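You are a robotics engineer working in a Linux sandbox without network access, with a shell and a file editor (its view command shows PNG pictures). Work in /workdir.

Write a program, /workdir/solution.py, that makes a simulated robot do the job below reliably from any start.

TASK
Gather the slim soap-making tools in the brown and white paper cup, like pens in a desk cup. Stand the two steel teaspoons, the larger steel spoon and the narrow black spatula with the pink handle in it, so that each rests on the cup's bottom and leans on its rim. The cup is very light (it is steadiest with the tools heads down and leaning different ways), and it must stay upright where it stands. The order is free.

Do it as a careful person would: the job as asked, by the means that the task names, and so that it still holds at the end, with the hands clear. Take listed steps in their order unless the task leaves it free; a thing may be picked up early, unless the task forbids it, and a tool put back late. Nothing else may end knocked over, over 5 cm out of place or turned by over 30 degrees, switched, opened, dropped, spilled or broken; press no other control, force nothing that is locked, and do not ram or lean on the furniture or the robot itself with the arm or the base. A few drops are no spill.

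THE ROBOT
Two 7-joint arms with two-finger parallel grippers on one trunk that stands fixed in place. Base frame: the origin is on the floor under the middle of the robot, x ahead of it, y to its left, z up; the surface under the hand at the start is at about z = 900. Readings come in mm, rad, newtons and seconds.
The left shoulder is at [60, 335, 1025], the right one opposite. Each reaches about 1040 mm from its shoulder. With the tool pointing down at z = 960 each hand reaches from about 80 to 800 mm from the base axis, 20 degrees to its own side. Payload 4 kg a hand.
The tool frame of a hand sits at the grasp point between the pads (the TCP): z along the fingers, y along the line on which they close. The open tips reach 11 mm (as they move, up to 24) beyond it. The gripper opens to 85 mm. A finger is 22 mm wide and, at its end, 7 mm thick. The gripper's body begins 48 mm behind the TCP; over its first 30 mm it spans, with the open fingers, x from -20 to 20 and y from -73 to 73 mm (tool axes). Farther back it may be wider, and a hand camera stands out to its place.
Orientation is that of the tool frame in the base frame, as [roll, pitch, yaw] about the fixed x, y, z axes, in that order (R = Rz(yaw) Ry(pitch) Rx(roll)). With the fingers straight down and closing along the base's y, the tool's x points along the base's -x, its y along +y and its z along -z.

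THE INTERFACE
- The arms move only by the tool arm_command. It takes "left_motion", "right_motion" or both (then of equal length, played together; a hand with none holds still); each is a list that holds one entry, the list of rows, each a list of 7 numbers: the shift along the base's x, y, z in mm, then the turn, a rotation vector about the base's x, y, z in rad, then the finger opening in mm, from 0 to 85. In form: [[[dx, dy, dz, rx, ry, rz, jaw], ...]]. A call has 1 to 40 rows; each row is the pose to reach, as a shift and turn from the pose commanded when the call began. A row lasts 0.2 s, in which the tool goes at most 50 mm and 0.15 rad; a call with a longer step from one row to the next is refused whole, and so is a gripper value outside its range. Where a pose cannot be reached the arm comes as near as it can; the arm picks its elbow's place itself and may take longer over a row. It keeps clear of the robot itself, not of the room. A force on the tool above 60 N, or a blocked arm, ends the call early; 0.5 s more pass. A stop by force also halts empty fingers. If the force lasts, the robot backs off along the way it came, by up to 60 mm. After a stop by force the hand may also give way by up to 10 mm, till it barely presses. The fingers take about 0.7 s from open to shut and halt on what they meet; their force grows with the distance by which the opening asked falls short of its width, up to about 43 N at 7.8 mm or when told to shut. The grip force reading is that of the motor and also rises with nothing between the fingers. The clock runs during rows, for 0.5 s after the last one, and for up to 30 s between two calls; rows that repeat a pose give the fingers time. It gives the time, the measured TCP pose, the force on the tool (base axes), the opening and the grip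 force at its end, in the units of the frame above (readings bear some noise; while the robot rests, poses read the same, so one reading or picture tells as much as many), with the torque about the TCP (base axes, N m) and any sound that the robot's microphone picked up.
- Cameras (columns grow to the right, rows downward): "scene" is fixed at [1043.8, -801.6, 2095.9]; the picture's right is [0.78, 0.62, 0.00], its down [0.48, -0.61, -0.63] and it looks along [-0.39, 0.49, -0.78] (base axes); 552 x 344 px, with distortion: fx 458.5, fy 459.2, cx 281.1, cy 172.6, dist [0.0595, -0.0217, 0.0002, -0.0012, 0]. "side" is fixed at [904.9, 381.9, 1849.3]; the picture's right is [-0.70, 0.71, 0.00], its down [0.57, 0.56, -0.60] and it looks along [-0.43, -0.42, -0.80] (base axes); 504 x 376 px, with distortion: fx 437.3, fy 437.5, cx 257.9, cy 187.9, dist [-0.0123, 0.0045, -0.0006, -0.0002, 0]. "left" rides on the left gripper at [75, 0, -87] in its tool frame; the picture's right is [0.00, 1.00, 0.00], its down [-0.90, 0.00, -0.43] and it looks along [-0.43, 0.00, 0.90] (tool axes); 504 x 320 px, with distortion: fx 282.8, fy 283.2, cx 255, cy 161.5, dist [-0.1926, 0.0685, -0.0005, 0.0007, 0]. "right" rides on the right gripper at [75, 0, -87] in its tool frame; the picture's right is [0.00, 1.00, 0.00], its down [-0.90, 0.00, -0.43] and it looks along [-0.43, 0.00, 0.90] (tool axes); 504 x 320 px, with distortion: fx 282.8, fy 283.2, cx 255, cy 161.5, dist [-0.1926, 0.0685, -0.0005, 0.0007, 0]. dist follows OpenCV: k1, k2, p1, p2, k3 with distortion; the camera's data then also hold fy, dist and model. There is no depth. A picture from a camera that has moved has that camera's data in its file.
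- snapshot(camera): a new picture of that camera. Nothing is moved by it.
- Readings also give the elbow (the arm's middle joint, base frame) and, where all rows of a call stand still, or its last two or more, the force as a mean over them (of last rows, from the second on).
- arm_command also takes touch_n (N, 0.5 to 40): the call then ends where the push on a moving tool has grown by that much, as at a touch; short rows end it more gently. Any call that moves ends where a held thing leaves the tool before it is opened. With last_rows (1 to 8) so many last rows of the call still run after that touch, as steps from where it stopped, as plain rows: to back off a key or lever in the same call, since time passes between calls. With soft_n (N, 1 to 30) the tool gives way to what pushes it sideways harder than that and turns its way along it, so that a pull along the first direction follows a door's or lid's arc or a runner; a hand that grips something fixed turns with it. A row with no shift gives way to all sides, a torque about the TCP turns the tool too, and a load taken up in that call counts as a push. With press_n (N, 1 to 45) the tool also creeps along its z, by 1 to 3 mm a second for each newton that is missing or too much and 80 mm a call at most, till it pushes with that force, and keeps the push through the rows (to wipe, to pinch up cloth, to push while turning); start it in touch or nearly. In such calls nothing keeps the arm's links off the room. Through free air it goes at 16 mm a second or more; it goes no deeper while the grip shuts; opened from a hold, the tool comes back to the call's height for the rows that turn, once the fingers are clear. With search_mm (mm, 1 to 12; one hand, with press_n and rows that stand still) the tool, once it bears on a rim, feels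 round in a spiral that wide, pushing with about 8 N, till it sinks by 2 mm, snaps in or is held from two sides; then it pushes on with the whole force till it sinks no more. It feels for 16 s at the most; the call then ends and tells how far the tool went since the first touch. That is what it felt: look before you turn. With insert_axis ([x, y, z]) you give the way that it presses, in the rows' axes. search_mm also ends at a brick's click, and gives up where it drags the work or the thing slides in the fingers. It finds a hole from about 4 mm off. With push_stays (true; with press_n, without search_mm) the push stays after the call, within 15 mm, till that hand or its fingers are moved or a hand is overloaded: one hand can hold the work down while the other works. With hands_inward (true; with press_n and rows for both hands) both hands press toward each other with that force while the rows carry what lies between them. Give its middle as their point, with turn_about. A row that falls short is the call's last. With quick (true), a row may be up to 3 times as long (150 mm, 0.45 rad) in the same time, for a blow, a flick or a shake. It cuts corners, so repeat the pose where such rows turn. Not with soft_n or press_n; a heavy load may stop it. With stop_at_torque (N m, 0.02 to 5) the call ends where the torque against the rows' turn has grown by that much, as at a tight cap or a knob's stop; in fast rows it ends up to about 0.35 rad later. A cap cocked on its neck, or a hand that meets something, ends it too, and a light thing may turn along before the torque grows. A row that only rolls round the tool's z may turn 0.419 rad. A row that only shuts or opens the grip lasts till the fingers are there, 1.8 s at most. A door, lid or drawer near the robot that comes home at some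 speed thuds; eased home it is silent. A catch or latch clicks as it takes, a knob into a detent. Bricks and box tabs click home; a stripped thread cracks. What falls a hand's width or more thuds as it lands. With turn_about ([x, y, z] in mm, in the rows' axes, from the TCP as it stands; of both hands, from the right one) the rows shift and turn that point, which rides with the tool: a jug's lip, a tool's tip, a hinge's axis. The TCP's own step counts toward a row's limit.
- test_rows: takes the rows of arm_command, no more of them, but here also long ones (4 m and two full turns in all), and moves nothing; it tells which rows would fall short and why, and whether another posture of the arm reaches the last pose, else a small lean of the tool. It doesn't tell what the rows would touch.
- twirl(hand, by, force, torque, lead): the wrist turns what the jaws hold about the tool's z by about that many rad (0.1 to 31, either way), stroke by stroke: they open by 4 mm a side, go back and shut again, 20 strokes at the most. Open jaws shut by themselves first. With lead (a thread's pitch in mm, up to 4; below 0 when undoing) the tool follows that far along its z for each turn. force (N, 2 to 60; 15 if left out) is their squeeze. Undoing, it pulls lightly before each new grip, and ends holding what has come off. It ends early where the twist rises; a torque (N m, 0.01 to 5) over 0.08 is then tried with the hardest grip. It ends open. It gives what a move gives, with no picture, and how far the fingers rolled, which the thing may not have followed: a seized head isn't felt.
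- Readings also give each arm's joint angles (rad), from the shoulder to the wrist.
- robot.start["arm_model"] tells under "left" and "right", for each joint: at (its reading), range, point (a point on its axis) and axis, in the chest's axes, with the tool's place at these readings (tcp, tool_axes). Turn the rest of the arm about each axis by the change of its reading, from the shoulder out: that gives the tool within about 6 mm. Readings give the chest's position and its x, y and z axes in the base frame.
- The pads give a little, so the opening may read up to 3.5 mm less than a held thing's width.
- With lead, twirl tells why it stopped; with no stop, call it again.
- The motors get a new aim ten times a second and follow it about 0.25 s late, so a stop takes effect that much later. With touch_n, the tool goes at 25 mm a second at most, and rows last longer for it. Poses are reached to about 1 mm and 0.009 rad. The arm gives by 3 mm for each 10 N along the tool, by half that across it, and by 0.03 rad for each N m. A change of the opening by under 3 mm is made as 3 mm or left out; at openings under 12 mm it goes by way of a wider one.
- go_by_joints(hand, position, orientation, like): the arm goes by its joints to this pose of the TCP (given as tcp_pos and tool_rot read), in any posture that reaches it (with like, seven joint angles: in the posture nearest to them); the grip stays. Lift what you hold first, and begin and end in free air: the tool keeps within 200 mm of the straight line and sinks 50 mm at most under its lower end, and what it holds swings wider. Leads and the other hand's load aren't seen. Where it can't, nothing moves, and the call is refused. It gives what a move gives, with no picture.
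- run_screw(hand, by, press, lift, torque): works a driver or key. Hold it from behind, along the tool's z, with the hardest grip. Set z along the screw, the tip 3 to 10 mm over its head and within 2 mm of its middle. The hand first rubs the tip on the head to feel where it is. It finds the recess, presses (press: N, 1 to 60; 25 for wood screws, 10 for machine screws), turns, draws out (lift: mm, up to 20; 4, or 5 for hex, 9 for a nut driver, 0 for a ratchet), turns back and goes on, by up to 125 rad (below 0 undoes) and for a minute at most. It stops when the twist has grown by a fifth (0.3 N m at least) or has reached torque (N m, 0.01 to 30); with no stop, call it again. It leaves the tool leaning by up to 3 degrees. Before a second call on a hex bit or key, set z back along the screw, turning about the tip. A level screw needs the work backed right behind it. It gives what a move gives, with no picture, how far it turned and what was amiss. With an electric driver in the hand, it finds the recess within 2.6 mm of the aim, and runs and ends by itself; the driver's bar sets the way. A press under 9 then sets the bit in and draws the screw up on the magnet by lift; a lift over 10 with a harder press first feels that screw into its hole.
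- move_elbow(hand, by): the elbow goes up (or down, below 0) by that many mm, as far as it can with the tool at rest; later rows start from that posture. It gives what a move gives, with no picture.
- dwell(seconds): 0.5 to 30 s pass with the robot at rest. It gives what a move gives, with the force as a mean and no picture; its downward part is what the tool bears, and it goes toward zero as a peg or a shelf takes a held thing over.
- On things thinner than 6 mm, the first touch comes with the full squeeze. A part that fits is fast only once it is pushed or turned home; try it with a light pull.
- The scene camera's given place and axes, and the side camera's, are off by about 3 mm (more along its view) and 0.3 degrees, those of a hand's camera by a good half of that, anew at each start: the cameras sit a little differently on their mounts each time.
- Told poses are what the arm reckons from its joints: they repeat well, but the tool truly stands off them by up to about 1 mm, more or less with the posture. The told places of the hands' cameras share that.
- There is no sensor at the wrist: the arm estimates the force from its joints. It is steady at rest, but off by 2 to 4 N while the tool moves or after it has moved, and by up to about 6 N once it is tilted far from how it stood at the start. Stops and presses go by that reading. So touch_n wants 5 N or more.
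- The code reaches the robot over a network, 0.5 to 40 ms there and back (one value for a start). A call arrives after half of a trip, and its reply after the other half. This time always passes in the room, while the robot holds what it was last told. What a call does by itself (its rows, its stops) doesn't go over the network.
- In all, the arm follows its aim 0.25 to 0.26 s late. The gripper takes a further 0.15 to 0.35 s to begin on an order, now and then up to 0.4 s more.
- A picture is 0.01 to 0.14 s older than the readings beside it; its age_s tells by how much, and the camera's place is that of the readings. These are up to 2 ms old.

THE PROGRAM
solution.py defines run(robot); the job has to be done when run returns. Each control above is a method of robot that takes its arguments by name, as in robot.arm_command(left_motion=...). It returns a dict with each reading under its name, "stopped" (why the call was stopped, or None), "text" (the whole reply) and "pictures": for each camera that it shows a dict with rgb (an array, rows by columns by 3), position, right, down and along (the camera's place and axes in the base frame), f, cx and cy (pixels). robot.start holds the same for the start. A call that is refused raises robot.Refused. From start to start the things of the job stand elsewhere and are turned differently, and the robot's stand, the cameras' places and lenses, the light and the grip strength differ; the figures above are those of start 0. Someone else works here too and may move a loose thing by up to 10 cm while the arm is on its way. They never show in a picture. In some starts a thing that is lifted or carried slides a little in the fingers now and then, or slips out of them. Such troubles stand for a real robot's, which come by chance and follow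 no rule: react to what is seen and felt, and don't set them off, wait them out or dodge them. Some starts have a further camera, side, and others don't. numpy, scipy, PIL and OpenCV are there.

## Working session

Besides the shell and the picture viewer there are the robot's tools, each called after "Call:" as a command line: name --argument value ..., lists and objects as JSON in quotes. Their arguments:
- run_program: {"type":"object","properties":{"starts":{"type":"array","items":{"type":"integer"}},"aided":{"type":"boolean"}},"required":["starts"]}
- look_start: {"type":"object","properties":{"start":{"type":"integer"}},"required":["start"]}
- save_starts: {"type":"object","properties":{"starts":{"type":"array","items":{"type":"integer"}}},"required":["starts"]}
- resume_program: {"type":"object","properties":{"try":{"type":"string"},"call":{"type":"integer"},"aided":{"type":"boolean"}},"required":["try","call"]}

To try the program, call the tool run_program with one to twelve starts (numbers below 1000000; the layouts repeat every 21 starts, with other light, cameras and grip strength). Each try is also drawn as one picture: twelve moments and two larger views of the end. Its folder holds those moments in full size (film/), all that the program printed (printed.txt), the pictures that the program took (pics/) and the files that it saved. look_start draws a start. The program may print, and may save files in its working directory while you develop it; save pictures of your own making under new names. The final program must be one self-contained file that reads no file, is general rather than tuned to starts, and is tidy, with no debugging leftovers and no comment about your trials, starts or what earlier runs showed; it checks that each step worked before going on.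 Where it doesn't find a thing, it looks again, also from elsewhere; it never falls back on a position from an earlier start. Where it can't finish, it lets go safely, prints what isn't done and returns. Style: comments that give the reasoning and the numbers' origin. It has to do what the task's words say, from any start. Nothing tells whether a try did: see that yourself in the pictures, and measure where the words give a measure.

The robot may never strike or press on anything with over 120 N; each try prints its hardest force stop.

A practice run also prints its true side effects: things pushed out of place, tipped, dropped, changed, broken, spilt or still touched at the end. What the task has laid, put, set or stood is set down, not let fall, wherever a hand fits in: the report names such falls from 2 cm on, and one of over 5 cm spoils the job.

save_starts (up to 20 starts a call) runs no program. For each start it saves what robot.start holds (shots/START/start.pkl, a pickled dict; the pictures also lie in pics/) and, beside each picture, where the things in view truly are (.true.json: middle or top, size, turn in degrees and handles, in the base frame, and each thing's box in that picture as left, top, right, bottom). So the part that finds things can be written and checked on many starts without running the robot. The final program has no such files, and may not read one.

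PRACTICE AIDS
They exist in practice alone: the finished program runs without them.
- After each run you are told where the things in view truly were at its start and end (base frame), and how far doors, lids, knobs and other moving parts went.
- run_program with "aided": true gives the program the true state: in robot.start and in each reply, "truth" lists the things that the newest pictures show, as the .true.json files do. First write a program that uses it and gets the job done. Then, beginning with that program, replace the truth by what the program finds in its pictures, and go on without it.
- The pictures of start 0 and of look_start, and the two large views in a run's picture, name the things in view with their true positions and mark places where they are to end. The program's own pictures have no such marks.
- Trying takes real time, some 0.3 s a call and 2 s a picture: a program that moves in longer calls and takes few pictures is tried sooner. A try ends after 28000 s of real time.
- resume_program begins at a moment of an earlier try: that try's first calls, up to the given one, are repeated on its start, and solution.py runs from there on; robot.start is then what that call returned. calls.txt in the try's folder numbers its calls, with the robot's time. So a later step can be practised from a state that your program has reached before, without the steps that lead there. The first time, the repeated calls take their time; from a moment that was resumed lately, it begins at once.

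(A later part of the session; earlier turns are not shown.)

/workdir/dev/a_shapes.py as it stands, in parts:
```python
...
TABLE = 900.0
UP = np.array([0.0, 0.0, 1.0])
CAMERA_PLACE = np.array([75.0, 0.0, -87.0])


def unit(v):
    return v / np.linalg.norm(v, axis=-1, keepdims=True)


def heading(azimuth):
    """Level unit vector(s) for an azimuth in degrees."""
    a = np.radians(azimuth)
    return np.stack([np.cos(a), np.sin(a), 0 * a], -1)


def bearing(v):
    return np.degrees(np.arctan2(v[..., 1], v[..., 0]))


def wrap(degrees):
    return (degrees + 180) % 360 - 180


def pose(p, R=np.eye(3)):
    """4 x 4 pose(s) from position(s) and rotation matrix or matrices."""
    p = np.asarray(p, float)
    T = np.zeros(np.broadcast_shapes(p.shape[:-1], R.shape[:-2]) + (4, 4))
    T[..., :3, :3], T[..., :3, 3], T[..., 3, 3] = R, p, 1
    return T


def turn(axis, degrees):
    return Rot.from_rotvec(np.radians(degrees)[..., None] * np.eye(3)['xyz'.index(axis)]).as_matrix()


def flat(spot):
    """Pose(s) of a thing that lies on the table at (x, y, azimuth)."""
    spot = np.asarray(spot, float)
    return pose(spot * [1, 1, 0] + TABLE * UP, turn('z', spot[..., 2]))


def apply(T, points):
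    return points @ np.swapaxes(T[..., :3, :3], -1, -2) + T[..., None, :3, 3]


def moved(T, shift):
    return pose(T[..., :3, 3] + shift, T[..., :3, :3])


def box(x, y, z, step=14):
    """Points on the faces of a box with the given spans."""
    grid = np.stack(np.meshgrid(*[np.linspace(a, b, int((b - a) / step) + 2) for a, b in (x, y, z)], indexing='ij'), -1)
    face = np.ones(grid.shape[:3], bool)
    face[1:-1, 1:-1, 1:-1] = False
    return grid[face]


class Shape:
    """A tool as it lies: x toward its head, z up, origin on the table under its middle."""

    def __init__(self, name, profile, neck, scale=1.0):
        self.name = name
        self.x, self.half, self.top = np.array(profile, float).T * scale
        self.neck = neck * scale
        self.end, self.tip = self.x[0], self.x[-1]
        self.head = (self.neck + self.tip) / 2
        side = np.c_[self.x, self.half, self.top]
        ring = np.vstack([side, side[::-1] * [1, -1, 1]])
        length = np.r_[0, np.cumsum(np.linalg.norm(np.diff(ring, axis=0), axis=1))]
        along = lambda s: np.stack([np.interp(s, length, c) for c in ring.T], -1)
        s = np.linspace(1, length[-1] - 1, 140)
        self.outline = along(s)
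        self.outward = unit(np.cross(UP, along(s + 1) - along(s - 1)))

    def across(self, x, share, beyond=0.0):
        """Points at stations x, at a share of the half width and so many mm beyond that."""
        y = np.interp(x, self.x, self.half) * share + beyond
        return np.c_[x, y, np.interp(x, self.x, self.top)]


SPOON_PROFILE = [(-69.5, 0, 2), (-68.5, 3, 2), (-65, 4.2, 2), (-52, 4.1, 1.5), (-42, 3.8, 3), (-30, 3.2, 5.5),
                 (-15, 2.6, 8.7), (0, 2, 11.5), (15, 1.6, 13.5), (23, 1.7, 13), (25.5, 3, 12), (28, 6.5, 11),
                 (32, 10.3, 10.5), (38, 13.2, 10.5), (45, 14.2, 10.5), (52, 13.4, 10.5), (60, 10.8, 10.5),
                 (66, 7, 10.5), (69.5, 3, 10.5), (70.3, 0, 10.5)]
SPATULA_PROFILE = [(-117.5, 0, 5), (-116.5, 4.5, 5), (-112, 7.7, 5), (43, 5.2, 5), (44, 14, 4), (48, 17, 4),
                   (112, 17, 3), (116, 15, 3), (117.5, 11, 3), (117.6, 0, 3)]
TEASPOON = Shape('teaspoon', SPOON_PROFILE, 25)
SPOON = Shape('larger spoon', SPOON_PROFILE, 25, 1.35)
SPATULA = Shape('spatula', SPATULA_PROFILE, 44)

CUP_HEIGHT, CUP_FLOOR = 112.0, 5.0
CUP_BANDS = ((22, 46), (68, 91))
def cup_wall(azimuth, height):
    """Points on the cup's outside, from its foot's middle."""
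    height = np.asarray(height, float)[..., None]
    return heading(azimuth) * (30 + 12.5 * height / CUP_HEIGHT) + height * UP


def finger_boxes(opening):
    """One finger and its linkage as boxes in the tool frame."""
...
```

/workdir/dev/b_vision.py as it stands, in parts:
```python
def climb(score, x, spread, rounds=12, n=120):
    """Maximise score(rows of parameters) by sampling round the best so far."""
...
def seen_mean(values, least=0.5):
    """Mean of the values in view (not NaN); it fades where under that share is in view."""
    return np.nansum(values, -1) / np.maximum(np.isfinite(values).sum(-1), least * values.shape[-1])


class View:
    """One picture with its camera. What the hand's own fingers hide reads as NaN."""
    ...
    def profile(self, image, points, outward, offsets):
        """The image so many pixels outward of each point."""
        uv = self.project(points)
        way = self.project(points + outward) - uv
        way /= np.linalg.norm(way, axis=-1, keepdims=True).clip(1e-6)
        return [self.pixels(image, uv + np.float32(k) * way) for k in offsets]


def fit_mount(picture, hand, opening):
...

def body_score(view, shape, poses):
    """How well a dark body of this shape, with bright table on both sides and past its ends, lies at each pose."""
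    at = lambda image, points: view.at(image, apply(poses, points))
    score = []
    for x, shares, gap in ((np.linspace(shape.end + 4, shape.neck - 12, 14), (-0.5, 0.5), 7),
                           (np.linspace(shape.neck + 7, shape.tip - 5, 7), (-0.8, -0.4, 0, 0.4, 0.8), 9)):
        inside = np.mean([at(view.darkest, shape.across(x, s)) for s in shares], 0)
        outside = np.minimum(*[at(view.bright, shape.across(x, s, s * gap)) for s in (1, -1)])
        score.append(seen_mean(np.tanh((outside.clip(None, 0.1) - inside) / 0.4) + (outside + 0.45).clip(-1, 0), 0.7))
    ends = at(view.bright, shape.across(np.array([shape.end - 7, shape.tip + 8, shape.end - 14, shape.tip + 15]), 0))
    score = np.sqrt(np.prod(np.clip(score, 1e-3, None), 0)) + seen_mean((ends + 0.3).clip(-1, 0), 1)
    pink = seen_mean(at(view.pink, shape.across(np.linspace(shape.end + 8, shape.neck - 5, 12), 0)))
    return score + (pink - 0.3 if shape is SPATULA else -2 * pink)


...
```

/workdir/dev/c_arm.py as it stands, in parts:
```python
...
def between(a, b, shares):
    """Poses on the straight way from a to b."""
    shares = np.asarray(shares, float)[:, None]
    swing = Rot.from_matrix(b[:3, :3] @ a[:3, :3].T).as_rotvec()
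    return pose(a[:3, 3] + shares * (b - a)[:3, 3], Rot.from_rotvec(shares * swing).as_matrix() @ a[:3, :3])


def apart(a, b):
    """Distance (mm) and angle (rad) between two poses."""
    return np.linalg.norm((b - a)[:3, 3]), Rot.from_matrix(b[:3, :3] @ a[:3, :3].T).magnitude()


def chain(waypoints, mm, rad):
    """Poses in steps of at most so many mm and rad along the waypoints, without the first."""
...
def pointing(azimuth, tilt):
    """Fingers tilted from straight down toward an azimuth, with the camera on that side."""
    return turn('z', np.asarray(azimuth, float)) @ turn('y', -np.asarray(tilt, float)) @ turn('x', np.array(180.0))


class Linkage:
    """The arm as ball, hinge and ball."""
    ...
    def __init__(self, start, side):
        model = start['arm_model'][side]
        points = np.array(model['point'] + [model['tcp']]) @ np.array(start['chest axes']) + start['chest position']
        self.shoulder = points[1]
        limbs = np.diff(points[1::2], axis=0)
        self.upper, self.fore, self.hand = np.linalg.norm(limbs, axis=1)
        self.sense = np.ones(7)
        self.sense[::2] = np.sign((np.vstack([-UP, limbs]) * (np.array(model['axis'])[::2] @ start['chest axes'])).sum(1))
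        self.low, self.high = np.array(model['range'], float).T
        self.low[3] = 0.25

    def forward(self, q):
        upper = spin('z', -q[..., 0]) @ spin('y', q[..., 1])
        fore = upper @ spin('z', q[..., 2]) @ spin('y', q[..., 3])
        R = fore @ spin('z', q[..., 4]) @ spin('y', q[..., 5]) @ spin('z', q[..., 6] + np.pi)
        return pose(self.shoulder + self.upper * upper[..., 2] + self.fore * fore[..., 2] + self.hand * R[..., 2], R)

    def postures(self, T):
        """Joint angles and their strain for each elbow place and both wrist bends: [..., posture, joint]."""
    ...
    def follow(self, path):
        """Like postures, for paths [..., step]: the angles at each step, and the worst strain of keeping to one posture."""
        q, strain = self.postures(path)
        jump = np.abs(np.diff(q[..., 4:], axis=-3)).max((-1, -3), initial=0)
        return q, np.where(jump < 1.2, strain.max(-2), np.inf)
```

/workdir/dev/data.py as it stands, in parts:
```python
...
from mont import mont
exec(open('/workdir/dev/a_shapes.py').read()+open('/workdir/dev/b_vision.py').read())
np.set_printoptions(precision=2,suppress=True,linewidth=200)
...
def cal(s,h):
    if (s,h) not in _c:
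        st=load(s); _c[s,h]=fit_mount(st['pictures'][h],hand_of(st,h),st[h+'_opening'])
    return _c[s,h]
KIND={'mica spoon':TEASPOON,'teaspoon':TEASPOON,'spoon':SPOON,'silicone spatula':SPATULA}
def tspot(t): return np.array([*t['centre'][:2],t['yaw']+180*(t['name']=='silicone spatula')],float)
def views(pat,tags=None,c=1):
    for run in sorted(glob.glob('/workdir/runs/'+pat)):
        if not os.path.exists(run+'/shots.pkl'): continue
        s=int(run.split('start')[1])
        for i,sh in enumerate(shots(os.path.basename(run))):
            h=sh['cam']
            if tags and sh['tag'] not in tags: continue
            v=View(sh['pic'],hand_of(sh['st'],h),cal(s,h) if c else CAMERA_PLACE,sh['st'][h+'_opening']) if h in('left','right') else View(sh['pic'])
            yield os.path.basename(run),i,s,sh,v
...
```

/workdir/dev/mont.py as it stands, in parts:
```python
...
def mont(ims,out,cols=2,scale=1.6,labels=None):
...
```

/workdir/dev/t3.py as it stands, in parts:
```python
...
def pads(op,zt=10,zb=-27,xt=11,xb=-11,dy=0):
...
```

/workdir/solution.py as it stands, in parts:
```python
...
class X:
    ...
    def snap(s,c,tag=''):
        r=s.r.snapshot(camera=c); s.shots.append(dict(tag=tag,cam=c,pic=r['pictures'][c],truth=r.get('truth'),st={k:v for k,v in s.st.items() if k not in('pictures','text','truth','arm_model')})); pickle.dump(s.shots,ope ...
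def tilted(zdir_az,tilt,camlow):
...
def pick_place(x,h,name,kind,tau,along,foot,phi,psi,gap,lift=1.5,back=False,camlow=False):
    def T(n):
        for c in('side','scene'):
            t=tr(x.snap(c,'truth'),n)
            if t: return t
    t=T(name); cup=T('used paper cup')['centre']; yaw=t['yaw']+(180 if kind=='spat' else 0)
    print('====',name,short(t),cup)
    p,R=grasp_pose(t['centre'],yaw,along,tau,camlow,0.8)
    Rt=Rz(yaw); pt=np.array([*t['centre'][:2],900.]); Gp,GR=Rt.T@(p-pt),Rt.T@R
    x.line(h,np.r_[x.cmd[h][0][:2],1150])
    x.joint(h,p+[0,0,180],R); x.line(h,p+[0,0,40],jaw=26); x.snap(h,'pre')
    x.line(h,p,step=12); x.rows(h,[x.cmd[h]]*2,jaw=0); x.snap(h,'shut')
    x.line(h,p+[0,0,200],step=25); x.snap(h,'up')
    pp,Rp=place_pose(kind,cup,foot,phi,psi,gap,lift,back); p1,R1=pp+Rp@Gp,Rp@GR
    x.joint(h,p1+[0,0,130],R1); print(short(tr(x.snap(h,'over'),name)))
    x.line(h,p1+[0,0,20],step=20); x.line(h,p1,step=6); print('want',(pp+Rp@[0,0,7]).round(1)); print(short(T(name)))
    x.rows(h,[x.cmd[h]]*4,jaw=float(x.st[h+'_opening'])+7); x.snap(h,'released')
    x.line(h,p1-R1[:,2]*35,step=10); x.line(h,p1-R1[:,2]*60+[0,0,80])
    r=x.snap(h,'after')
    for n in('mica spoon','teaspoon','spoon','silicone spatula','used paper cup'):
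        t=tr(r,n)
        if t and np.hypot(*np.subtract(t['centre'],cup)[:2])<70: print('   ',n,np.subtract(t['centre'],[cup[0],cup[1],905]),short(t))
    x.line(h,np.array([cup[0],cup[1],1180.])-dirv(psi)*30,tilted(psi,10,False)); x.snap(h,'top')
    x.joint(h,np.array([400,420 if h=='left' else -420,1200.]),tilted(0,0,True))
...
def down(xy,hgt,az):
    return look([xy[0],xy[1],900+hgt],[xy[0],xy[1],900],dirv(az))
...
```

```bash
cd /workdir/dev; cat >> c_arm.py <<'E'


class Setback(Exception):
    """A step did not work; the job looks again and goes on."""


class Arm:
    """One arm with its gripper and camera."""

    def __init__(self, robot, side):
        self.robot, self.side = robot, side
        self.linkage = Linkage(robot.start, side)
        self.note(robot.start)
        self.mount = fit_mount(robot.start['pictures'][side], self.pose, self.opening)
        self.jaw = 85.0
        self.tool = None
        self.grasp = None

    def note(self, reply):
        self.pose = pose(reply[self.side + '_tcp_pos'], Rot.from_euler('xyz', reply[self.side + '_tool_rot']).as_matrix())
        self.joints = np.array(reply[self.side + '_joint angles']) * self.linkage.sense
        self.opening = reply[self.side + '_opening']
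        self.stopped = reply.get('stopped')

    def rows(self, poses):
        swings = Rot.from_matrix(poses[:, :3, :3] @ self.pose[:3, :3].T).as_rotvec()
        rows = np.c_[poses[:, :3, 3] - self.pose[:3, 3], swings, np.full(len(poses), self.jaw)]
        return {self.side + '_motion': [rows.tolist()]}

    def reaches(self, *waypoints):
        """Whether the robot itself finds the straight ways through these poses in reach."""
        reply = self.robot.test_rows(**self.rows(chain([self.pose, *waypoints], 150, 0.5)))
        return 'fall short' not in reply['text']

    def glide(self, *waypoints, step=35, touch=False):
        """Move in straight lines, so many mm a row. With touch, a contact ends it, and True tells so."""
        poses = chain([self.pose, *waypoints], step, 0.11)
        for first in range(0, len(poses), 40):
            guard = {'touch_n': 6} if touch else {}
            self.note(self.robot.arm_command(**self.rows(poses[first:first + 40]), **guard))
            self.check_hold()
            if self.stopped and touch:
                return True
            if self.stopped:
                raise Setback(f'the {self.side} arm was stopped: {self.stopped}')
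        mm, rad = apart(self.pose, waypoints[-1])
        if mm > 5 or rad > 0.04:
            raise Setback(f'the {self.side} arm fell short of a pose')
        return False

    def swing(self, target, joints):
        """Move by the joints to a pose, in the posture nearest to the given one."""
        try:
            self.note(self.robot.go_by_joints(hand=self.side, position=target[:3, 3].tolist(),
                                              orientation=Rot.from_matrix(target[:3, :3]).as_euler('xyz').tolist(),
                                              like=(joints * self.linkage.sense).tolist()))
        except self.robot.Refused as why:
            raise Setback(f'the {self.side} arm refused a move: {why}')
        self.check_hold()
        if self.stopped:
            raise Setback(f'the {self.side} arm was stopped: {self.stopped}')

    def grip(self, jaw, rows=2):
        self.jaw = float(jaw)
        self.note(self.robot.arm_command(**self.rows(np.array([self.pose] * rows))))

    def check_hold(self):
        if self.tool and (self.opening < 0.5 * self.tool.shape.width or 'left the tool' in (self.stopped or '')):
            tool, self.tool = self.tool, None
            tool.spot, tool.seen = np.r_[(self.pose @ np.linalg.inv(self.grasp))[:2, 3], 0], False
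            raise Setback(f'the {tool.shape.name} slipped out of the fingers')

    def view(self):
        picture = self.robot.snapshot(camera=self.side)['pictures'][self.side]
        return View(picture, self.pose, self.mount, self.opening)

    def body(self, hands):
        """Points of the hand and of what it holds, at the given poses of the hand."""
        points = hand_points(self.opening)
        if self.tool:
            points = np.vstack([points, apply(np.linalg.inv(self.grasp), self.tool.shape.outline[::4])])
        return apply(hands, points)
E
python - <<'E'
s=open('a_shapes.py').read()
s=s.replace("""    def __init__(self, name, profile, neck, scale=1.0):
        self.name = name
""","""    def __init__(self, name, profile, neck, width, holds, scale=1.0):
        self.name, self.width, self.holds = name, width, holds
""")
s=s.replace("""TEASPOON = Shape('teaspoon', SPOON_PROFILE, 25)
SPOON = Shape('larger spoon', SPOON_PROFILE, 25, 1.35)
SPATULA = Shape('spatula', SPATULA_PROFILE, 44)
""","""TEASPOON = Shape('teaspoon', SPOON_PROFILE, 25, 8, (-38,))
SPOON = Shape('larger spoon', SPOON_PROFILE, 25, 10.8, (-48,), 1.35)
SPATULA = Shape('spatula', SPATULA_PROFILE, 44, 14, (-45, 15))
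""")
s+='''

def hand_points(opening):
    """Points on the gripper, its camera and the wrist, in the tool frame."""
    finger = np.vstack([box(*part, step=40) for part in finger_boxes(opening)])
    wrist = [heading(np.arange(0, 360, 36.0)) * 44 + z * UP for z in range(-95, -340, -35)]
    return np.vstack([finger, finger * [1, -1, 1], box((-19, 19), (-42, 42), (-92, -48), 45), *wrist,
                      box((64, 100), (-20, 20), (-118, -82), 25), box((44, 80), (-20, 20), (-170, -130), 45),
                      box((-55, -28), (-18, 18), (-120, -78), 45)])
'''
open('a_shapes.py','w').write(s)

s=open('b_vision.py').read()
i=s.index('def body_score'); s=s[:i]+'''def body_parts(view, shape, poses):
    """For handle and head: how much darker than the table on both sides they are, station by station."""
    at = lambda image, points: view.at(image, apply(poses, points))
    parts = []
    for x, shares, gap in ((np.linspace(shape.end + 4, shape.neck - 12, 14), (-0.5, 0.5), 7),
                           (np.linspace(shape.neck + 7, shape.tip - 5, 7), (-0.8, -0.4, 0.4, 0.8), 9)):
        inside = np.tanh(np.array([at(view.darkest, shape.across(x, s)) for s in shares]) / -0.5).mean(0)
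        outside = np.minimum(*[at(view.bright, shape.across(x, s, s * gap)) for s in (1, -1)])
        parts.append(inside + (outside + 0.15).clip(-1, 0))
    return parts


def body_score(view, shape, poses):
    """How well a whole dark body of this shape, with bare table round it, shows at each pose."""
    at = lambda image, points: view.at(image, apply(poses, points))
    handle, head = [seen_mean(part, 0.8).clip(1e-3) for part in body_parts(view, shape, poses)]
    ends = at(view.bright, shape.across(np.array([shape.end - 7, shape.tip + 8, shape.end - 14, shape.tip + 15]), 0))
    pink = seen_mean(at(view.pink, shape.across(np.linspace(shape.end + 8, shape.neck - 5, 12), 0)))
    return np.sqrt(handle * head) + np.nan_to_num((ends + 0.3).clip(-1, 0), nan=-0.3).mean(-1) \\
        + (0.6 * pink - 0.2 if shape is SPATULA else -2 * pink)


def edge_score(view, shape, poses, width):
    """How well the outline lies on edges that have calm background outside them."""
    inner, outer, far = view.profile(view.bright, apply(poses, shape.outline),
                                     shape.outward @ np.swapaxes(poses[:, :3, :3], 1, 2), (-width, width, width + 2))
    step = np.tanh((outer - inner) / 0.3)
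    if shape is not SPATULA:
        step = 0.65 * np.abs(step) + 0.35 * step
    return seen_mean(step - 0.5 * np.tanh(np.abs(far - outer) / 0.3), 0.3)


def fit_tool(view, shape, spot, spread=4.0):
    """The tool's (x, y, azimuth) near a guess, also where only part of it shows, and how sure that is."""
    body = lambda spots: seen_mean(np.hstack(body_parts(view, shape, flat(spots))), 0.3)
    spot, _ = climb(lambda s: body(s) - 0.02 * np.linalg.norm((s - spot) / spread, axis=1), spot, [spread, spread, spread * 0.7], 6)
    for width, spread in ((2.5, 2.5), (0.9, 0.7)):
        spot, quality = climb(lambda s: edge_score(view, shape, flat(s), width) + 0.5 * body(s), spot, [spread, spread, spread * 0.7], 8)
    return spot, quality


def fit_held(view, shape, hand, grasp):
    """The grasp as the hand's own camera shows it: the tool may have slid and pitched between the pads."""
    pivot = pose(grasp[:3, 3] + 20 * grasp[:3, 2])

    def grasps(x):
        return pivot @ pose(x[:, :3], turn('y', x[:, 3]) @ turn('z', x[:, 4])) @ np.linalg.inv(pivot) @ grasp

    def score(x):
        return edge_score(view, shape, hand @ np.linalg.inv(grasps(x)), width) - 0.004 * np.linalg.norm(x / usual, axis=1)

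    x, usual = np.zeros(5), np.array([3, 0.6, 1.5, 3, 0.6])
    for width, share in ((3, 1), (1.8, 0.6), (1, 0.3)):
        x, quality = climb(score, x, usual * share, 10)
    return grasps(x[None])[0], quality, x


def table_grid(step):
    x, y = np.meshgrid(np.arange(150, 1250, step), np.arange(-850, 850, step), indexing='ij')
    return np.stack([x, y, 0 * x + TABLE], -1).astype(float)


def find_tools(view):
    """What may be tools in one view, as (sureness, shape, spot): a dark head first, then a handle in any direction."""
    grid = table_grid(3)
    dark = np.nan_to_num(-view.at(view.darkest, grid + 8 * UP)).clip(0, 0.8)
    blob = ndimage.gaussian_filter(dark, 3) - ndimage.gaussian_filter(dark, 11)
    peaks = (blob == ndimage.maximum_filter(blob, 9)) & (blob > 0.12)
    azimuth = np.arange(0, 360, 3.0)
    found = []
    for head in grid[peaks][np.argsort(-blob[peaks])[:40]]:
        for shape in (TEASPOON, SPOON, SPATULA):
            spots = np.vstack([(head - heading(azimuth) * (shape.head + slide)) * [1, 1, 0] + azimuth[:, None] * UP
                               for slide in ((-18, -6, 6, 18) if shape is SPATULA else (-5, 5))])
            scores = body_score(view, shape, flat(spots))
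            if scores.max() > 0.25:
                spot, _ = climb(lambda s: body_score(view, shape, flat(s)), spots[scores.argmax()], [4, 4, 3], 5)
                spot, _ = fit_tool(view, shape, spot, 2)
                found.append((float((body_score(view, shape, flat([spot])) + edge_score(view, shape, flat([spot]), 1))[0]), shape, spot))
    return found


def cup_score(view, places):
    """How well the brown and white bands of a cup that stands at each (x, y) show."""
    foot = np.c_[places[:, :2], np.full(len(places), TABLE)]
    azimuth = bearing(view.pos - foot)[:, None] + np.linspace(-50, 50, 7)
    at = lambda height: view.at(view.brown, foot[:, None] + cup_wall(azimuth, height))
    brown = np.minimum(at(34), at(79))
    white = np.maximum(at(57), at(101))
    return seen_mean(brown.clip(0, 0.5) - white, 0.8) / 0.5


def find_cup(view):
    """The likeliest place of the cup in one view, as (sureness, (x, y))."""
    grid = table_grid(5).reshape(-1, 3)
    near = view.at(view.brown, (grid + cup_wall(bearing(view.pos - grid), 79))[:, None].reshape(220, -1, 3)).ravel() > 0.2
    if not near.any():
        return 0.0, grid[0, :2]
    places = grid[near][:30000, :2]
    place, sureness = climb(lambda p: cup_score(view, p), places[cup_score(view, places).argmax()], [3, 3], 5, 64)
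    return sureness, place


def fit_cup(view, place):
    """The cup's (x, y) near a guess, from the edges of its bands and the bright line of its rim."""
    around = heading(np.arange(0, 360, 9.0))

    def score(places):
        foot = np.c_[places, np.full(len(places), TABLE)][:, None]
        facing = bearing(view.pos - foot)
        steps = []
        for band in CUP_BANDS:
            for height, way in zip(band, (-1, 1)):
                points = foot + cup_wall(facing + np.linspace(-55, 55, 15), height)
                inner, outer = view.profile(view.brown, points, way * UP, (-width, width))
                steps.append(inner - outer)
        inner, rim, outer = view.profile(view.bright, foot + 43 * around + 111.3 * UP, around, (-2, 0, 2))
        return seen_mean(np.hstack(steps), 0.8) + 0.3 * seen_mean(np.tanh((2 * rim - inner - outer) / 0.2))

    place, _ = climb(lambda p: cup_score(view, p), place, [6, 6], 6, 64)
    for width in (2, 1):
        place, _ = climb(score, place, [width, width], 6, 64)
    return place, float(cup_score(view, place[None])[0])


def unlike_table(view):
    """How far each pixel is from bare table: darker than the smooth fit of the table's brightness, or coloured."""
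    y, x = np.meshgrid(*[np.linspace(-1, 1, n) for n in view.bright.shape], indexing='ij')
    terms = np.stack([x ** i * y ** j for i in range(3) for j in range(3 - i)], -1)
    grey = view.colour[::6, ::6] < 0.12
    a, b = terms[::6, ::6][grey], view.bright[::6, ::6][grey]
    fit = np.r_[np.percentile(b, 60), np.zeros(5)]
    for scale in (0.3, 0.2, 0.15, 0.1, 0.1, 0.08, 0.08):
        weight = np.exp(-((b - a @ fit) / scale) ** 2 / 2)
        fit = np.linalg.lstsq(a * weight[:, None], b * weight, rcond=None)[0]
    return np.maximum(terms @ fit - view.bright, view.colour).astype(np.float32)
'''
open('b_vision.py','w').write(s)
s=open('a_shapes.py').read()
s=s.replace("(30 + 12.5 * height / CUP_HEIGHT)","(30.7 + 12.5 * height / CUP_HEIGHT)")
open('a_shapes.py','w').write(s)
E
cat > d_plan.py <<'E'


class Tool:
    """One of the four tools: where it lies, or how it stands in the cup."""

    def __init__(self, shape):
        self.shape = shape
        self.spot = None
        self.seen = False
        self.stands = None

    def rods(self):
        """Handle and head as (end, end, radius)."""
        shape = self.shape
        T = flat(self.spot) if self.stands is None else self.stands
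        head = shape.half.max()
        a, b, c, d = apply(T, shape.across(np.array([shape.end + 4, shape.neck, shape.neck + head, shape.tip - head]), 0))
        return [(a, b, shape.width / 2 + 2)] + [(c, d, head)] * (self.stands is None)


def rod_distance(points, a, b, radius):
    share = ((points - a) @ (b - a) / ((b - a) @ (b - a))).clip(0, 1)
    return np.linalg.norm(points - a - share[..., None] * (b - a), axis=-1) - radius


class Scene:
    """The cup, the tools and the footprints of everything else on the table."""

    STEP = 5
    TALLEST = 180

    def __init__(self):
        self.tools = [Tool(shape) for shape in (TEASPOON, TEASPOON, SPOON, SPATULA)]
        self.cup = None
        self.grid = table_grid(self.STEP)
        self.gap = np.zeros(self.grid.shape[:2])
        self.edge = 0.0

    def lying(self):
        return [tool for tool in self.tools if tool.seen and tool.stands is None]

    def map_clutter(self, views):
        unlike = np.ma.masked_invalid([view.at(unlike_table(view), self.grid) for view in views])
        taken = np.ma.median(unlike, axis=0).filled(1) > 0.12
        middle = np.abs(self.grid[0, :, 1]) < 350
        front = np.argmax(ndimage.minimum_filter1d(1 - taken[:, middle].mean(1), 9, origin=-4) > 0.6)
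        self.edge = self.grid[front, 0, 0]
        taken[:front + 2] = False
        taken &= np.linalg.norm(self.grid[..., :2] - self.cup, axis=-1) > 75
        for tool in self.lying():
            for rod in tool.rods():
                taken &= rod_distance(self.grid, *rod) > 16
        taken = ndimage.binary_opening(ndimage.binary_closing(taken, iterations=2), iterations=3)
        taken = ndimage.binary_fill_holes(taken)
        self.gap = self.STEP * (ndimage.distance_transform_edt(~taken) - ndimage.distance_transform_edt(taken))

    def from_clutter(self, points):
        i, j = [np.rint((points[..., k] - self.grid[0, 0, k]) / self.STEP).astype(int).clip(0, self.gap.shape[k] - 1) for k in (0, 1)]
        return np.maximum(self.gap[i, j], points[..., 2] - TABLE - self.TALLEST).min(-1)

    def from_things(self, points, but=None):
        room = np.full(points.shape[:-1], np.inf)
        if self.cup is not None:
            room = np.maximum(np.linalg.norm(points[..., :2] - self.cup, axis=-1) - 45, points[..., 2] - TABLE - CUP_HEIGHT)
        for tool in self.tools:
            if tool is not but and (tool.seen or tool.stands is not None):
                for rod in tool.rods():
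                    room = np.minimum(room, rod_distance(points, *rod))
        return room.min(-1)

    def clearance(self, points, but=None):
        return np.minimum(self.from_clutter(points), self.from_things(points, but))


def crowding(clearance, wanted):
    """Cost of a clearance under the wanted one: about 1 at two thirds of it, 9 at none."""
    return (3 * (1 - clearance / wanted)).clip(0) ** 2


def cheapest(arm, paths, costs):
    """Of paths [n, step] with their costs, the best one: (cost, index, joint angles at its first pose)."""
    q, strain = arm.linkage.follow(paths)
    total = strain + costs[:, None] + 0.02 * np.abs(q[:, 0] - arm.joints).sum(-1)
    i, k = np.unravel_index(total.argmin(), total.shape)
    return total[i, k], i, q[i, 0, k]


def looking(target, R, distance, aim=(0, 0)):
    """The pose, turned as R, from which the hand's camera has the target so far off, at an aim right of and under its axis."""
    return pose(target - R @ (CAMERA_PLACE + distance * unit(np.array([*aim, 1]) @ CAMERA_AXES)), R)


def grasp_at(along, tilt, camera=1):
    """The hand's pose in the frame of a lying tool."""
    R = pointing(0, tilt) if camera > 0 else pointing(180, -tilt)
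    corner = -11 * R[:, 0] * np.sign(R[2, 0] + 1e-6)
    return pose(np.array([along, 0, PAD_CLEAR]) - 24 * R[:, 2] - corner, R)


def pick_paths(arm, hands, ease, pull):
    """Hover, look and grasp pose over each of the grasps; the hover is eased toward a tilt that suits the arm."""
    outward = unit((hands[:, :3, 3] - arm.linkage.shoulder) * [1, 1, 0])
    swing = np.cross(hands[:, :3, 2], unit(0.5 * outward - UP)) * ease
    hover = pose(hands[:, :3, 3] + (150 + 60 * ease) * UP - pull * outward, Rot.from_rotvec(swing).as_matrix() @ hands[:, :3, :3])
    return np.stack([hover, moved(hands, 45 * UP), hands], 1)


def pick_crowding(scene, tool, paths, grasp):
    hands = np.concatenate([paths, (paths[:, :1] + paths[:, 1:2]) / 2], 1)
    points = apply(hands, hand_points(PICK_JAW))
    load = apply(hands[:, [0, 3]] @ np.linalg.inv(grasp), tool.shape.outline[::6])
    return crowding(scene.from_clutter(points).min(1), 45) + 2 * crowding(scene.from_things(points, tool).min(1), 25) \
        + 0.5 * crowding(scene.clearance(load, tool).min(1), 20)


def plan_pick(scene, arm, tool, grasp, spot):
    """The best way down to a grasp of the tool at a spot: (cost, path, joint angles at the hover)."""
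    kinds = [(ease, pull) for ease in (0, 0.4, 0.8) for pull in (0, 70)]
    paths = np.concatenate([pick_paths(arm, flat([spot]) @ grasp, *kind) for kind in kinds])
    costs = pick_crowding(scene, tool, paths, grasp) + [0.3 * ease + pull / 300 for ease, pull in kinds]
    cost, i, q = cheapest(arm, paths, costs)
    return cost, paths[i], q


def frame(a, b):
    a = unit(a)
    b = unit(b - a * (a @ b))
    return np.c_[a, b, np.cross(a, b)]


class Slot:
    """A tool's place in the cup."""

    def __init__(self, shape, foot, lean, azimuth, gap, twists, tilts):
        self.shape, self.foot, self.lean, self.azimuth = shape, np.array([*foot, 0.0]), lean, azimuth
        self.gap, self.twists, self.tilts = gap, twists, tilts

    def turned(self, by, mirror):
        foot = turn('z', np.array(by)) @ (self.foot * [1, mirror, 0])
        return Slot(self.shape, foot[:2], by + mirror * self.lean, by + mirror * self.azimuth, self.gap, self.twists, self.tilts)

    def tool_pose(self, cup, twist, gap, lift):
        """The tool with its tip so far over the floor and its handle so far from the rim."""
        shape, azimuth = self.shape, self.azimuth + twist
        edgewise = abs(np.sin(np.radians(self.lean - azimuth)))
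        rise = heading(self.lean) * (41.5 - gap - edgewise * shape.width / 2) + (111 - CUP_FLOOR) * UP - self.foot
        tip, touch = shape.across(np.array([shape.tip, shape.tip - np.linalg.norm(rise)]), 0)
        touch[2] -= 2 * np.cos(np.radians(self.lean - azimuth))
        R = frame(rise, heading(azimuth)) @ frame(touch - tip, -UP).T
        lowest = ((shape.outline - tip) @ R.T)[:, 2].min()
        return pose(np.r_[cup, TABLE + CUP_FLOOR + lift - lowest] + self.foot - R @ tip, R)

    def way_in(self, cup, twist, rear):
        """The tool's poses over the rim, half way down and at the end; over the rim its handle is drawn back."""
        end = self.tool_pose(cup, twist, self.gap, 2.5)
        foot = np.r_[cup, TABLE + CUP_FLOOR] + self.foot
        back = Rot.from_rotvec(np.radians(rear) * heading(self.azimuth + twist - 90)).as_matrix()
        return np.array([pose(foot + 130 * UP, back) @ pose(-foot) @ end, moved(end, 45 * UP), end])

    def ways(self, cup):
        kinds = [(twist, rear) for twist in self.twists for rear in (0, 10, 20)]
        return kinds, np.array([self.way_in(cup, *kind) for kind in kinds]), np.array([abs(t) / 15 + r / 40 for t, r in kinds])


SLOTS = [Slot(TEASPOON, (13, 10), 28, 22, 12, (0, -10, 10), (32, 26, 38)),
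         Slot(TEASPOON, (4, -10.5), -29, -19, 12, (0, -10, 10), (32, 26, 38)),
         Slot(SPOON, (-16, 1), 192, 6, 5, (0, -10, 10), (38, 32, 44, 26)),
         Slot(SPATULA, (-1, -6), 81, -12, 5, (0, -5, 5), (35, 29, 41, 23))]


def entry_costs(scene, arm, slot):
    """For each tilt of the grasp, the cost of the best way into the slot."""
    _, ways, costs = slot.ways(scene.cup)
    result = {}
    for rank, tilt in enumerate(slot.tilts):
        hands = ways @ grasp_at(slot.shape.holds[0], tilt)
        tight = crowding(scene.from_clutter(apply(hands, hand_points(15))).min(1), 40)
        result[tilt] = (arm.linkage.follow(hands)[1].min(-1) + costs + tight).min() + 0.15 * rank
    return result


def plan_entry(scene, arm, slot, grasp, here=False):
    """The way from a look at the cup into the slot: (cost, hand's path, joint angles at the look, twist)."""
    kinds, ways, costs = slot.ways(scene.cup)
    middle = np.r_[scene.cup, TABLE + CUP_HEIGHT / 2]
    looks = [(arm.pose, 0)] if here else [
        (looking(middle, pointing(slot.azimuth + 180, -tilt), far, (side, -0.16)), far / 150 + abs(tilt - 22) / 40)
        for tilt in (12, 22, 32, 42) for far in (300, 350, 400, 460) for side in (0.33, -0.33)]
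    load = np.vstack([hand_points(slot.shape.width), apply(np.linalg.inv(grasp), slot.shape.outline[::4])])
    paths, totals, twists = [], [], []
    for look, price in looks:
        price += crowding(scene.clearance(apply(look, load), arm.tool), 50)
        for (twist, _), way, cost in zip(kinds, ways @ grasp, costs):
            leg = between(look, way[0], np.linspace(0, 1, 7))
            paths.append(np.concatenate([leg, way[1:]]))
            totals.append(price + cost)
            twists.append(twist)
    paths, totals = np.array(paths), np.array(totals)
    totals += 3 * crowding(scene.from_things(apply(paths[:, :7], load), arm.tool).min(1), 20)
    totals += crowding(scene.from_clutter(apply(paths, load)).min(1), 40)
    cost, i, q = cheapest(arm, paths[:, [0, 2, 4, 6, 7, 8]], totals)
    return cost, paths[i, [0, 6, 7, 8]], q, twists[i]


def direct_plans(scene, arms, tool, slot, picks):
    """(cost, arm, tilt) of taking the tool as it lies and standing it in the slot."""
    return [(cost + picks(tool, arm, tilt), arm, tilt) for arm in arms for tilt, cost in entry_costs(scene, arm, slot).items()]


def plan_layout(scene, arms):
    """The slots turned and mirrored so that the arms reach them best, with the fewest regrasps."""
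    known = {}

    def picks(tool, arm, tilt):
        if (tool, arm, tilt) not in known:
            known[tool, arm, tilt] = min(plan_pick(scene, arm, tool, grasp_at(tool.shape.holds[0], tilt), tool.spot)[0], REGRASP_COST)
        return known[tool, arm, tilt]

    def cost(slots):
        each = [[min(plan[0] for plan in direct_plans(scene, arms, tool, slot, picks)) if tool.seen else 0
                 for tool in scene.tools if tool.shape is slot.shape] for slot in slots]
        each = [np.minimum(costs, 100) for costs in each]
        return min(each[0] + each[1][::-1]) + each[2][0] + each[3][0]

    layouts = [[slot.turned(by, mirror) for slot in SLOTS] for by in np.arange(-60, 61, 10.0) for mirror in (1, -1)]
    return min(layouts, key=cost)


def plan_rest(scene, arm, tool, grasp, takers):
    """A free spot where the arm can lay the tool down and one of the takers (arm, tilt, cost) can take it: (cost, spot)."""
    x, y, azimuth = np.meshgrid(np.arange(380, 800, 50.0), np.arange(-450, 451, 50.0), np.arange(-180, 180, 30.0))
    spots = np.c_[x.ravel(), y.ravel(), azimuth.ravel()]
    outline = apply(flat(spots), tool.shape.outline[::6])
    room = np.minimum(scene.clearance(outline, tool), outline[..., 0].min(1) - scene.edge - 25)
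    near = np.linalg.norm(spots[:, :2] - arm.linkage.shoulder[:2], axis=1) < 750
    spots, room = spots[near & (room > 30)], room[near & (room > 30)]
    if not len(spots):
        return np.inf, None

    def cost_with(arm, grasp):
        paths = pick_paths(arm, flat(spots) @ grasp, 0.4, 0)
        cost = arm.linkage.follow(paths)[1].min(-1)
        fit = cost < 2
        cost[fit] += pick_crowding(scene, tool, paths[fit], grasp)
        return np.where(fit, cost, np.inf)

    take = np.full(len(spots), 2.0 * REGRASP_COST)
    for taker, tilt, cost in takers:
        take = np.minimum(take, cost_with(taker, grasp_at(tool.shape.holds[0], tilt)) + cost)
    total = cost_with(arm, grasp) + take + 0.3 * crowding(room, 90) + np.linalg.norm(spots[:, :2] - tool.spot[:2], axis=1) / 500 \
        + np.abs(wrap(spots[:, 2] - tool.spot[2])) / 400 + np.linalg.norm(spots[:, :2] - [550, 0], axis=1) / 1000
    return total.min(), spots[total.argmin()]


def plan_route(scene, arm, goal):
    """Postures on a clear way by the joints to a goal posture, the goal last."""
    def room(q):
        points = arm.body(arm.linkage.forward(q))
        return np.minimum(scene.clearance(points, arm.tool), points[..., 2].min(-1) - TABLE - 20)

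    start, shares = arm.joints, np.linspace(0, 1, 12)[:, None]
    wanted = min(40, room(np.array([start, goal])).min() - 3)
    rng = np.random.default_rng(0)
    best = (np.inf, None)
    for spread, n in ((0, 1), (0.15, 40), (0.35, 80), (0.6, 80)):
        vias = ((start + goal) / 2 + spread * rng.normal(size=(n, 7))).clip(arm.linkage.low + 0.15, arm.linkage.high - 0.15)[:, None]
        paths = np.concatenate([start + shares * (vias - start), vias + shares * (goal - vias)], 1)
        lack = (wanted - room(paths).min(1)).clip(0)
        places = arm.linkage.forward(paths)[..., :3, 3]
        lack += (places[..., 0].min(1) < 200) * 50
        cost = lack + np.linalg.norm(np.diff(places, axis=1), axis=-1).sum(1) / 500 + np.abs(vias[:, 0] - (start + goal) / 2).sum(1) / 3
        best = min(best, (cost.min(), lack[cost.argmin()], spread, vias[cost.argmin(), 0]), key=lambda b: b[0])
        if best[1] == 0:
            break
    return best[3], best[2] == 0, best[1]
E
cat > e_job.py <<'E'


class Job:
    def __init__(self, robot):
        self.robot = robot
        self.scene = Scene()
        self.arms = [Arm(robot, side) for side in ('left', 'right')]
        self.parked = set()

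    # Getting about

    def travel(self, arm, target, joints):
        """Take the arm through free air to a pose and posture, with the other arm out of the way."""
        for other in self.arms:
            if other is not arm and other not in self.parked:
                self.park(other)
        self.parked.discard(arm)
        self.route(arm, target, joints)

    def route(self, arm, target, joints):
        via, direct, lack = plan_route(self.scene, arm, joints)
        if direct:
            try:
                return arm.swing(target, joints)
            except Setback as why:
                if 'refused' not in str(why):
                    raise
        arm.swing(arm.linkage.forward(via), via)
        arm.swing(target, joints)

    def park(self, arm):
        side = np.sign(arm.linkage.shoulder[1])
        homes = pose([370, 470 * side, 1200], pointing(np.arange(0, 360, 30.0), 0))
        q, strain = arm.linkage.postures(homes)
        i, k = np.unravel_index((strain + 0.3 * np.abs(q - arm.joints).sum(-1)).argmin(), strain.shape)
        self.route(arm, homes[i], q[i, k])
        self.parked.add(arm)

    # Looking

    def look_down(self, place, height):
        """A view of a place on the table, as nearly from above as an arm gets there."""
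        arm = self.arms[0 if place[1] > 0 else 1]
        target = np.r_[place[:2], TABLE]
        azimuth = bearing(target - arm.linkage.shoulder)
        tilts = np.arange(25, 70, 10)
        poses = np.array([looking(target, pointing(azimuth, tilt), height, (0, -0.1)) for tilt in tilts])
        cost, i, q = cheapest(arm, poses[:, None], tilts / 30 + crowding(self.scene.clearance(arm.body(poses)), 40))
        if not np.isfinite(cost):
            return []
        self.travel(arm, poses[i], q)
        if arm.jaw < 85:
            arm.grip(85)
        return [arm.view()]

    def fixed_views(self):
        return [View(self.robot.snapshot(camera=name)['pictures'][name])
                for name in self.robot.start['pictures'] if name not in ('left', 'right')]

    def spot_tools(self, views):
        """Give the tools that are missing the surest finds in these views that no other tool accounts for."""
        scene = self.scene
        for sureness, shape, spot in sorted((find for view in views for find in find_tools(view)), key=lambda find: -find[0]):
            axis = apply(flat(spot), shape.across(np.linspace(shape.end, shape.tip, 12), 0))
            taken = [np.min([rod_distance(axis, *rod) for rod in tool.rods()], 0) < 10 for tool in scene.lying()]
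            reach = min(np.linalg.norm(spot[:2] - arm.linkage.shoulder[:2]) for arm in self.arms)
            missing = [tool for tool in scene.tools if tool.shape is shape and not tool.seen and tool.stands is None]
            if missing and sureness > 0.85 and reach < 1000 and all(t.mean() < 0.3 for t in taken):
                missing[0].spot, missing[0].seen = spot, True

    def survey(self):
        """Look the table over from above, for the cup, the tools and all that stands about."""
        scene, views = self.scene, []
        for shift, height in ((0, 430), (60, 360)):
            for side in (1, -1):
                for x, y in ((450, 400), (650, 420), (850, 400), (860, 130), (650, 120), (450, 130)):
                    views += self.look_down(np.array([x + shift, (y - shift) * side]), height)
            self.park(self.arms[1])
            fixed = self.fixed_views()
            sureness, place = max((find_cup(view) for view in views + fixed), key=lambda find: find[0])
            scene.cup = place if sureness > 0.4 else None
            self.spot_tools(views)
            if scene.cup is not None and len(scene.lying()) == 4:
                break
        self.spot_tools(fixed)
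        if scene.cup is not None:
            scene.map_clutter(views + fixed)

    def search(self, tool):
        """Look for a tool that is not where it was, first round that place, then all over the table."""
        last = np.array([550, 0]) if tool.spot is None else tool.spot[:2]
        places = [np.array([x, y]) for x in (450, 650, 850) for y in (400, 130, -130, -400)]
        for place in [last.clip([420, -600], [900, 550])] + sorted(places, key=lambda place: np.linalg.norm(place - last)):
            self.spot_tools(self.look_down(place, 400))
            if tool.seen:
                return

    def watch(self, arm, tool):
        """Update the tool's spot from close by, once two pictures in a row show it at rest."""
        before = None
        for _ in range(25):
            view = arm.view()
            spot, quality = fit_tool(view, tool.shape, tool.spot)
            if quality < 0.4:
                tool.seen = False
                raise Setback(f'the {tool.shape.name} is no longer where it was')
            tool.spot = spot
            points = apply(flat([spot]), tool.shape.outline * [1, 0.6, 1])
            change = 1 if before is None else np.nanmean(np.abs(view.at(view.bright, points) - before.at(before.bright, points)))
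            if change < 0.08:
                return
            before = view
            arm.grip(arm.jaw, 1)

    # Handling

    def pick(self, arm, tool, grasp):
        """Take the tool off the table and lift it."""
        cost, path, q = plan_pick(self.scene, arm, tool, grasp, tool.spot)
        self.travel(arm, path[0], q)
        arm.jaw = PICK_JAW
        if not arm.reaches(path[1], moved(path[2], -3 * UP)):
            raise Setback(f'the {tool.shape.name} is out of reach that way')
        arm.glide(path[1])
        for _ in range(4):
            self.watch(arm, tool)
            hand = flat(tool.spot) @ grasp
            mm, rad = apart(hand, path[2])
            if mm > 25 or rad > 0.25:
                raise Setback(f'the {tool.shape.name} has moved')
            arm.glide(moved(hand, 20 * UP), moved(hand, 6 * UP), step=10)
            self.watch(arm, tool)
            mm, rad = apart(hand, flat(tool.spot) @ grasp)
            if mm < 3 and rad < 0.04:
                break
            arm.glide(moved(hand, 45 * UP))
        else:
            raise Setback(f'the {tool.shape.name} does not keep still')
        hand = flat(tool.spot) @ grasp
        touched = arm.glide(moved(hand, 2 * UP), moved(hand, -7 * UP), step=1.2, touch=True)
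        contact = arm.pose[2, 3] - hand[2, 3]
        self.debug('touch', contact, touched)
        if not touched or contact > 2.5:
            raise Setback('the fingers did not come down on the table')
        hand = moved(hand, (contact + TOUCH_BACK) * UP)
        arm.glide(moved(hand, 1 * UP))
        arm.glide(hand)
        arm.grip(0)
        if not 0.75 < arm.opening / tool.shape.width < 1.2:
            raise Setback(f'the fingers did not close on the handle of the {tool.shape.name}')
        pitch = Rot.from_matrix(grasp[:3, :3].T @ flat(tool.spot)[:3, :3].T @ arm.pose[:3, :3]).as_rotvec(degrees=True)[1]
        arm.tool, arm.grasp = tool, grasp @ pose(24 * UP, turn('y', np.array(pitch))) @ pose(-24 * UP)
        tool.seen = False
        self.debug('shut', arm)
        arm.glide(moved(hand, 45 * UP), path[0], step=25)

    def lay(self, arm, spot):
        """Lay the held tool on the table at a spot, and rise."""
        tool = arm.tool
        cost, path, q = plan_pick(self.scene, arm, tool, arm.grasp, spot)
        self.travel(arm, path[0], q)
        arm.glide(path[1], moved(path[2], 20 * UP), step=25)
        arm.glide(moved(path[2], 8 * UP), step=4, touch=True) or arm.glide(path[2], step=1.5, touch=True)
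        arm.tool, tool.spot, tool.seen = None, spot, True
        arm.grip(PICK_JAW)
        arm.glide(path[1], path[0], step=25)

    def regrasp(self, tool, slot):
        """Move a tool that cannot be taken as the slot needs it to where it can."""
        scene = self.scene
        takers = []
        for arm in self.arms:
            tilt, cost = min(entry_costs(scene, arm, slot).items(), key=lambda item: item[1])
            takers += [(arm, tilt, cost)] * bool(np.isfinite(cost))
        options = []
        for cost, arm, grasp in self.any_picks(tool)[:4]:
            rest, spot = plan_rest(scene, arm, tool, grasp, takers)
            options.append((cost + rest, arm, grasp, spot))
        cost, arm, grasp, spot = min(options, key=lambda option: option[0])
        self.debug('regrasp', cost, arm.side, np.degrees(np.arcsin(grasp[0, 2])), grasp[0, 3], spot)
        if not np.isfinite(cost):
            raise Setback(f'no arm reaches the {tool.shape.name}')
        self.pick(arm, tool, grasp)
        self.lay(arm, spot)

    def any_picks(self, tool):
        """(cost, arm, grasp) of all ways to take the tool at all, the best first."""
        options = []
        for arm in self.arms:
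            for along in tool.shape.holds:
                for tilt, camera in [(tilt, way) for way in (1, -1) for tilt in way * np.array([-12, 0, 15, 30, 42, 54])]:
                    grasp = grasp_at(along + 10 * (tilt * camera <= 0), tilt, camera)
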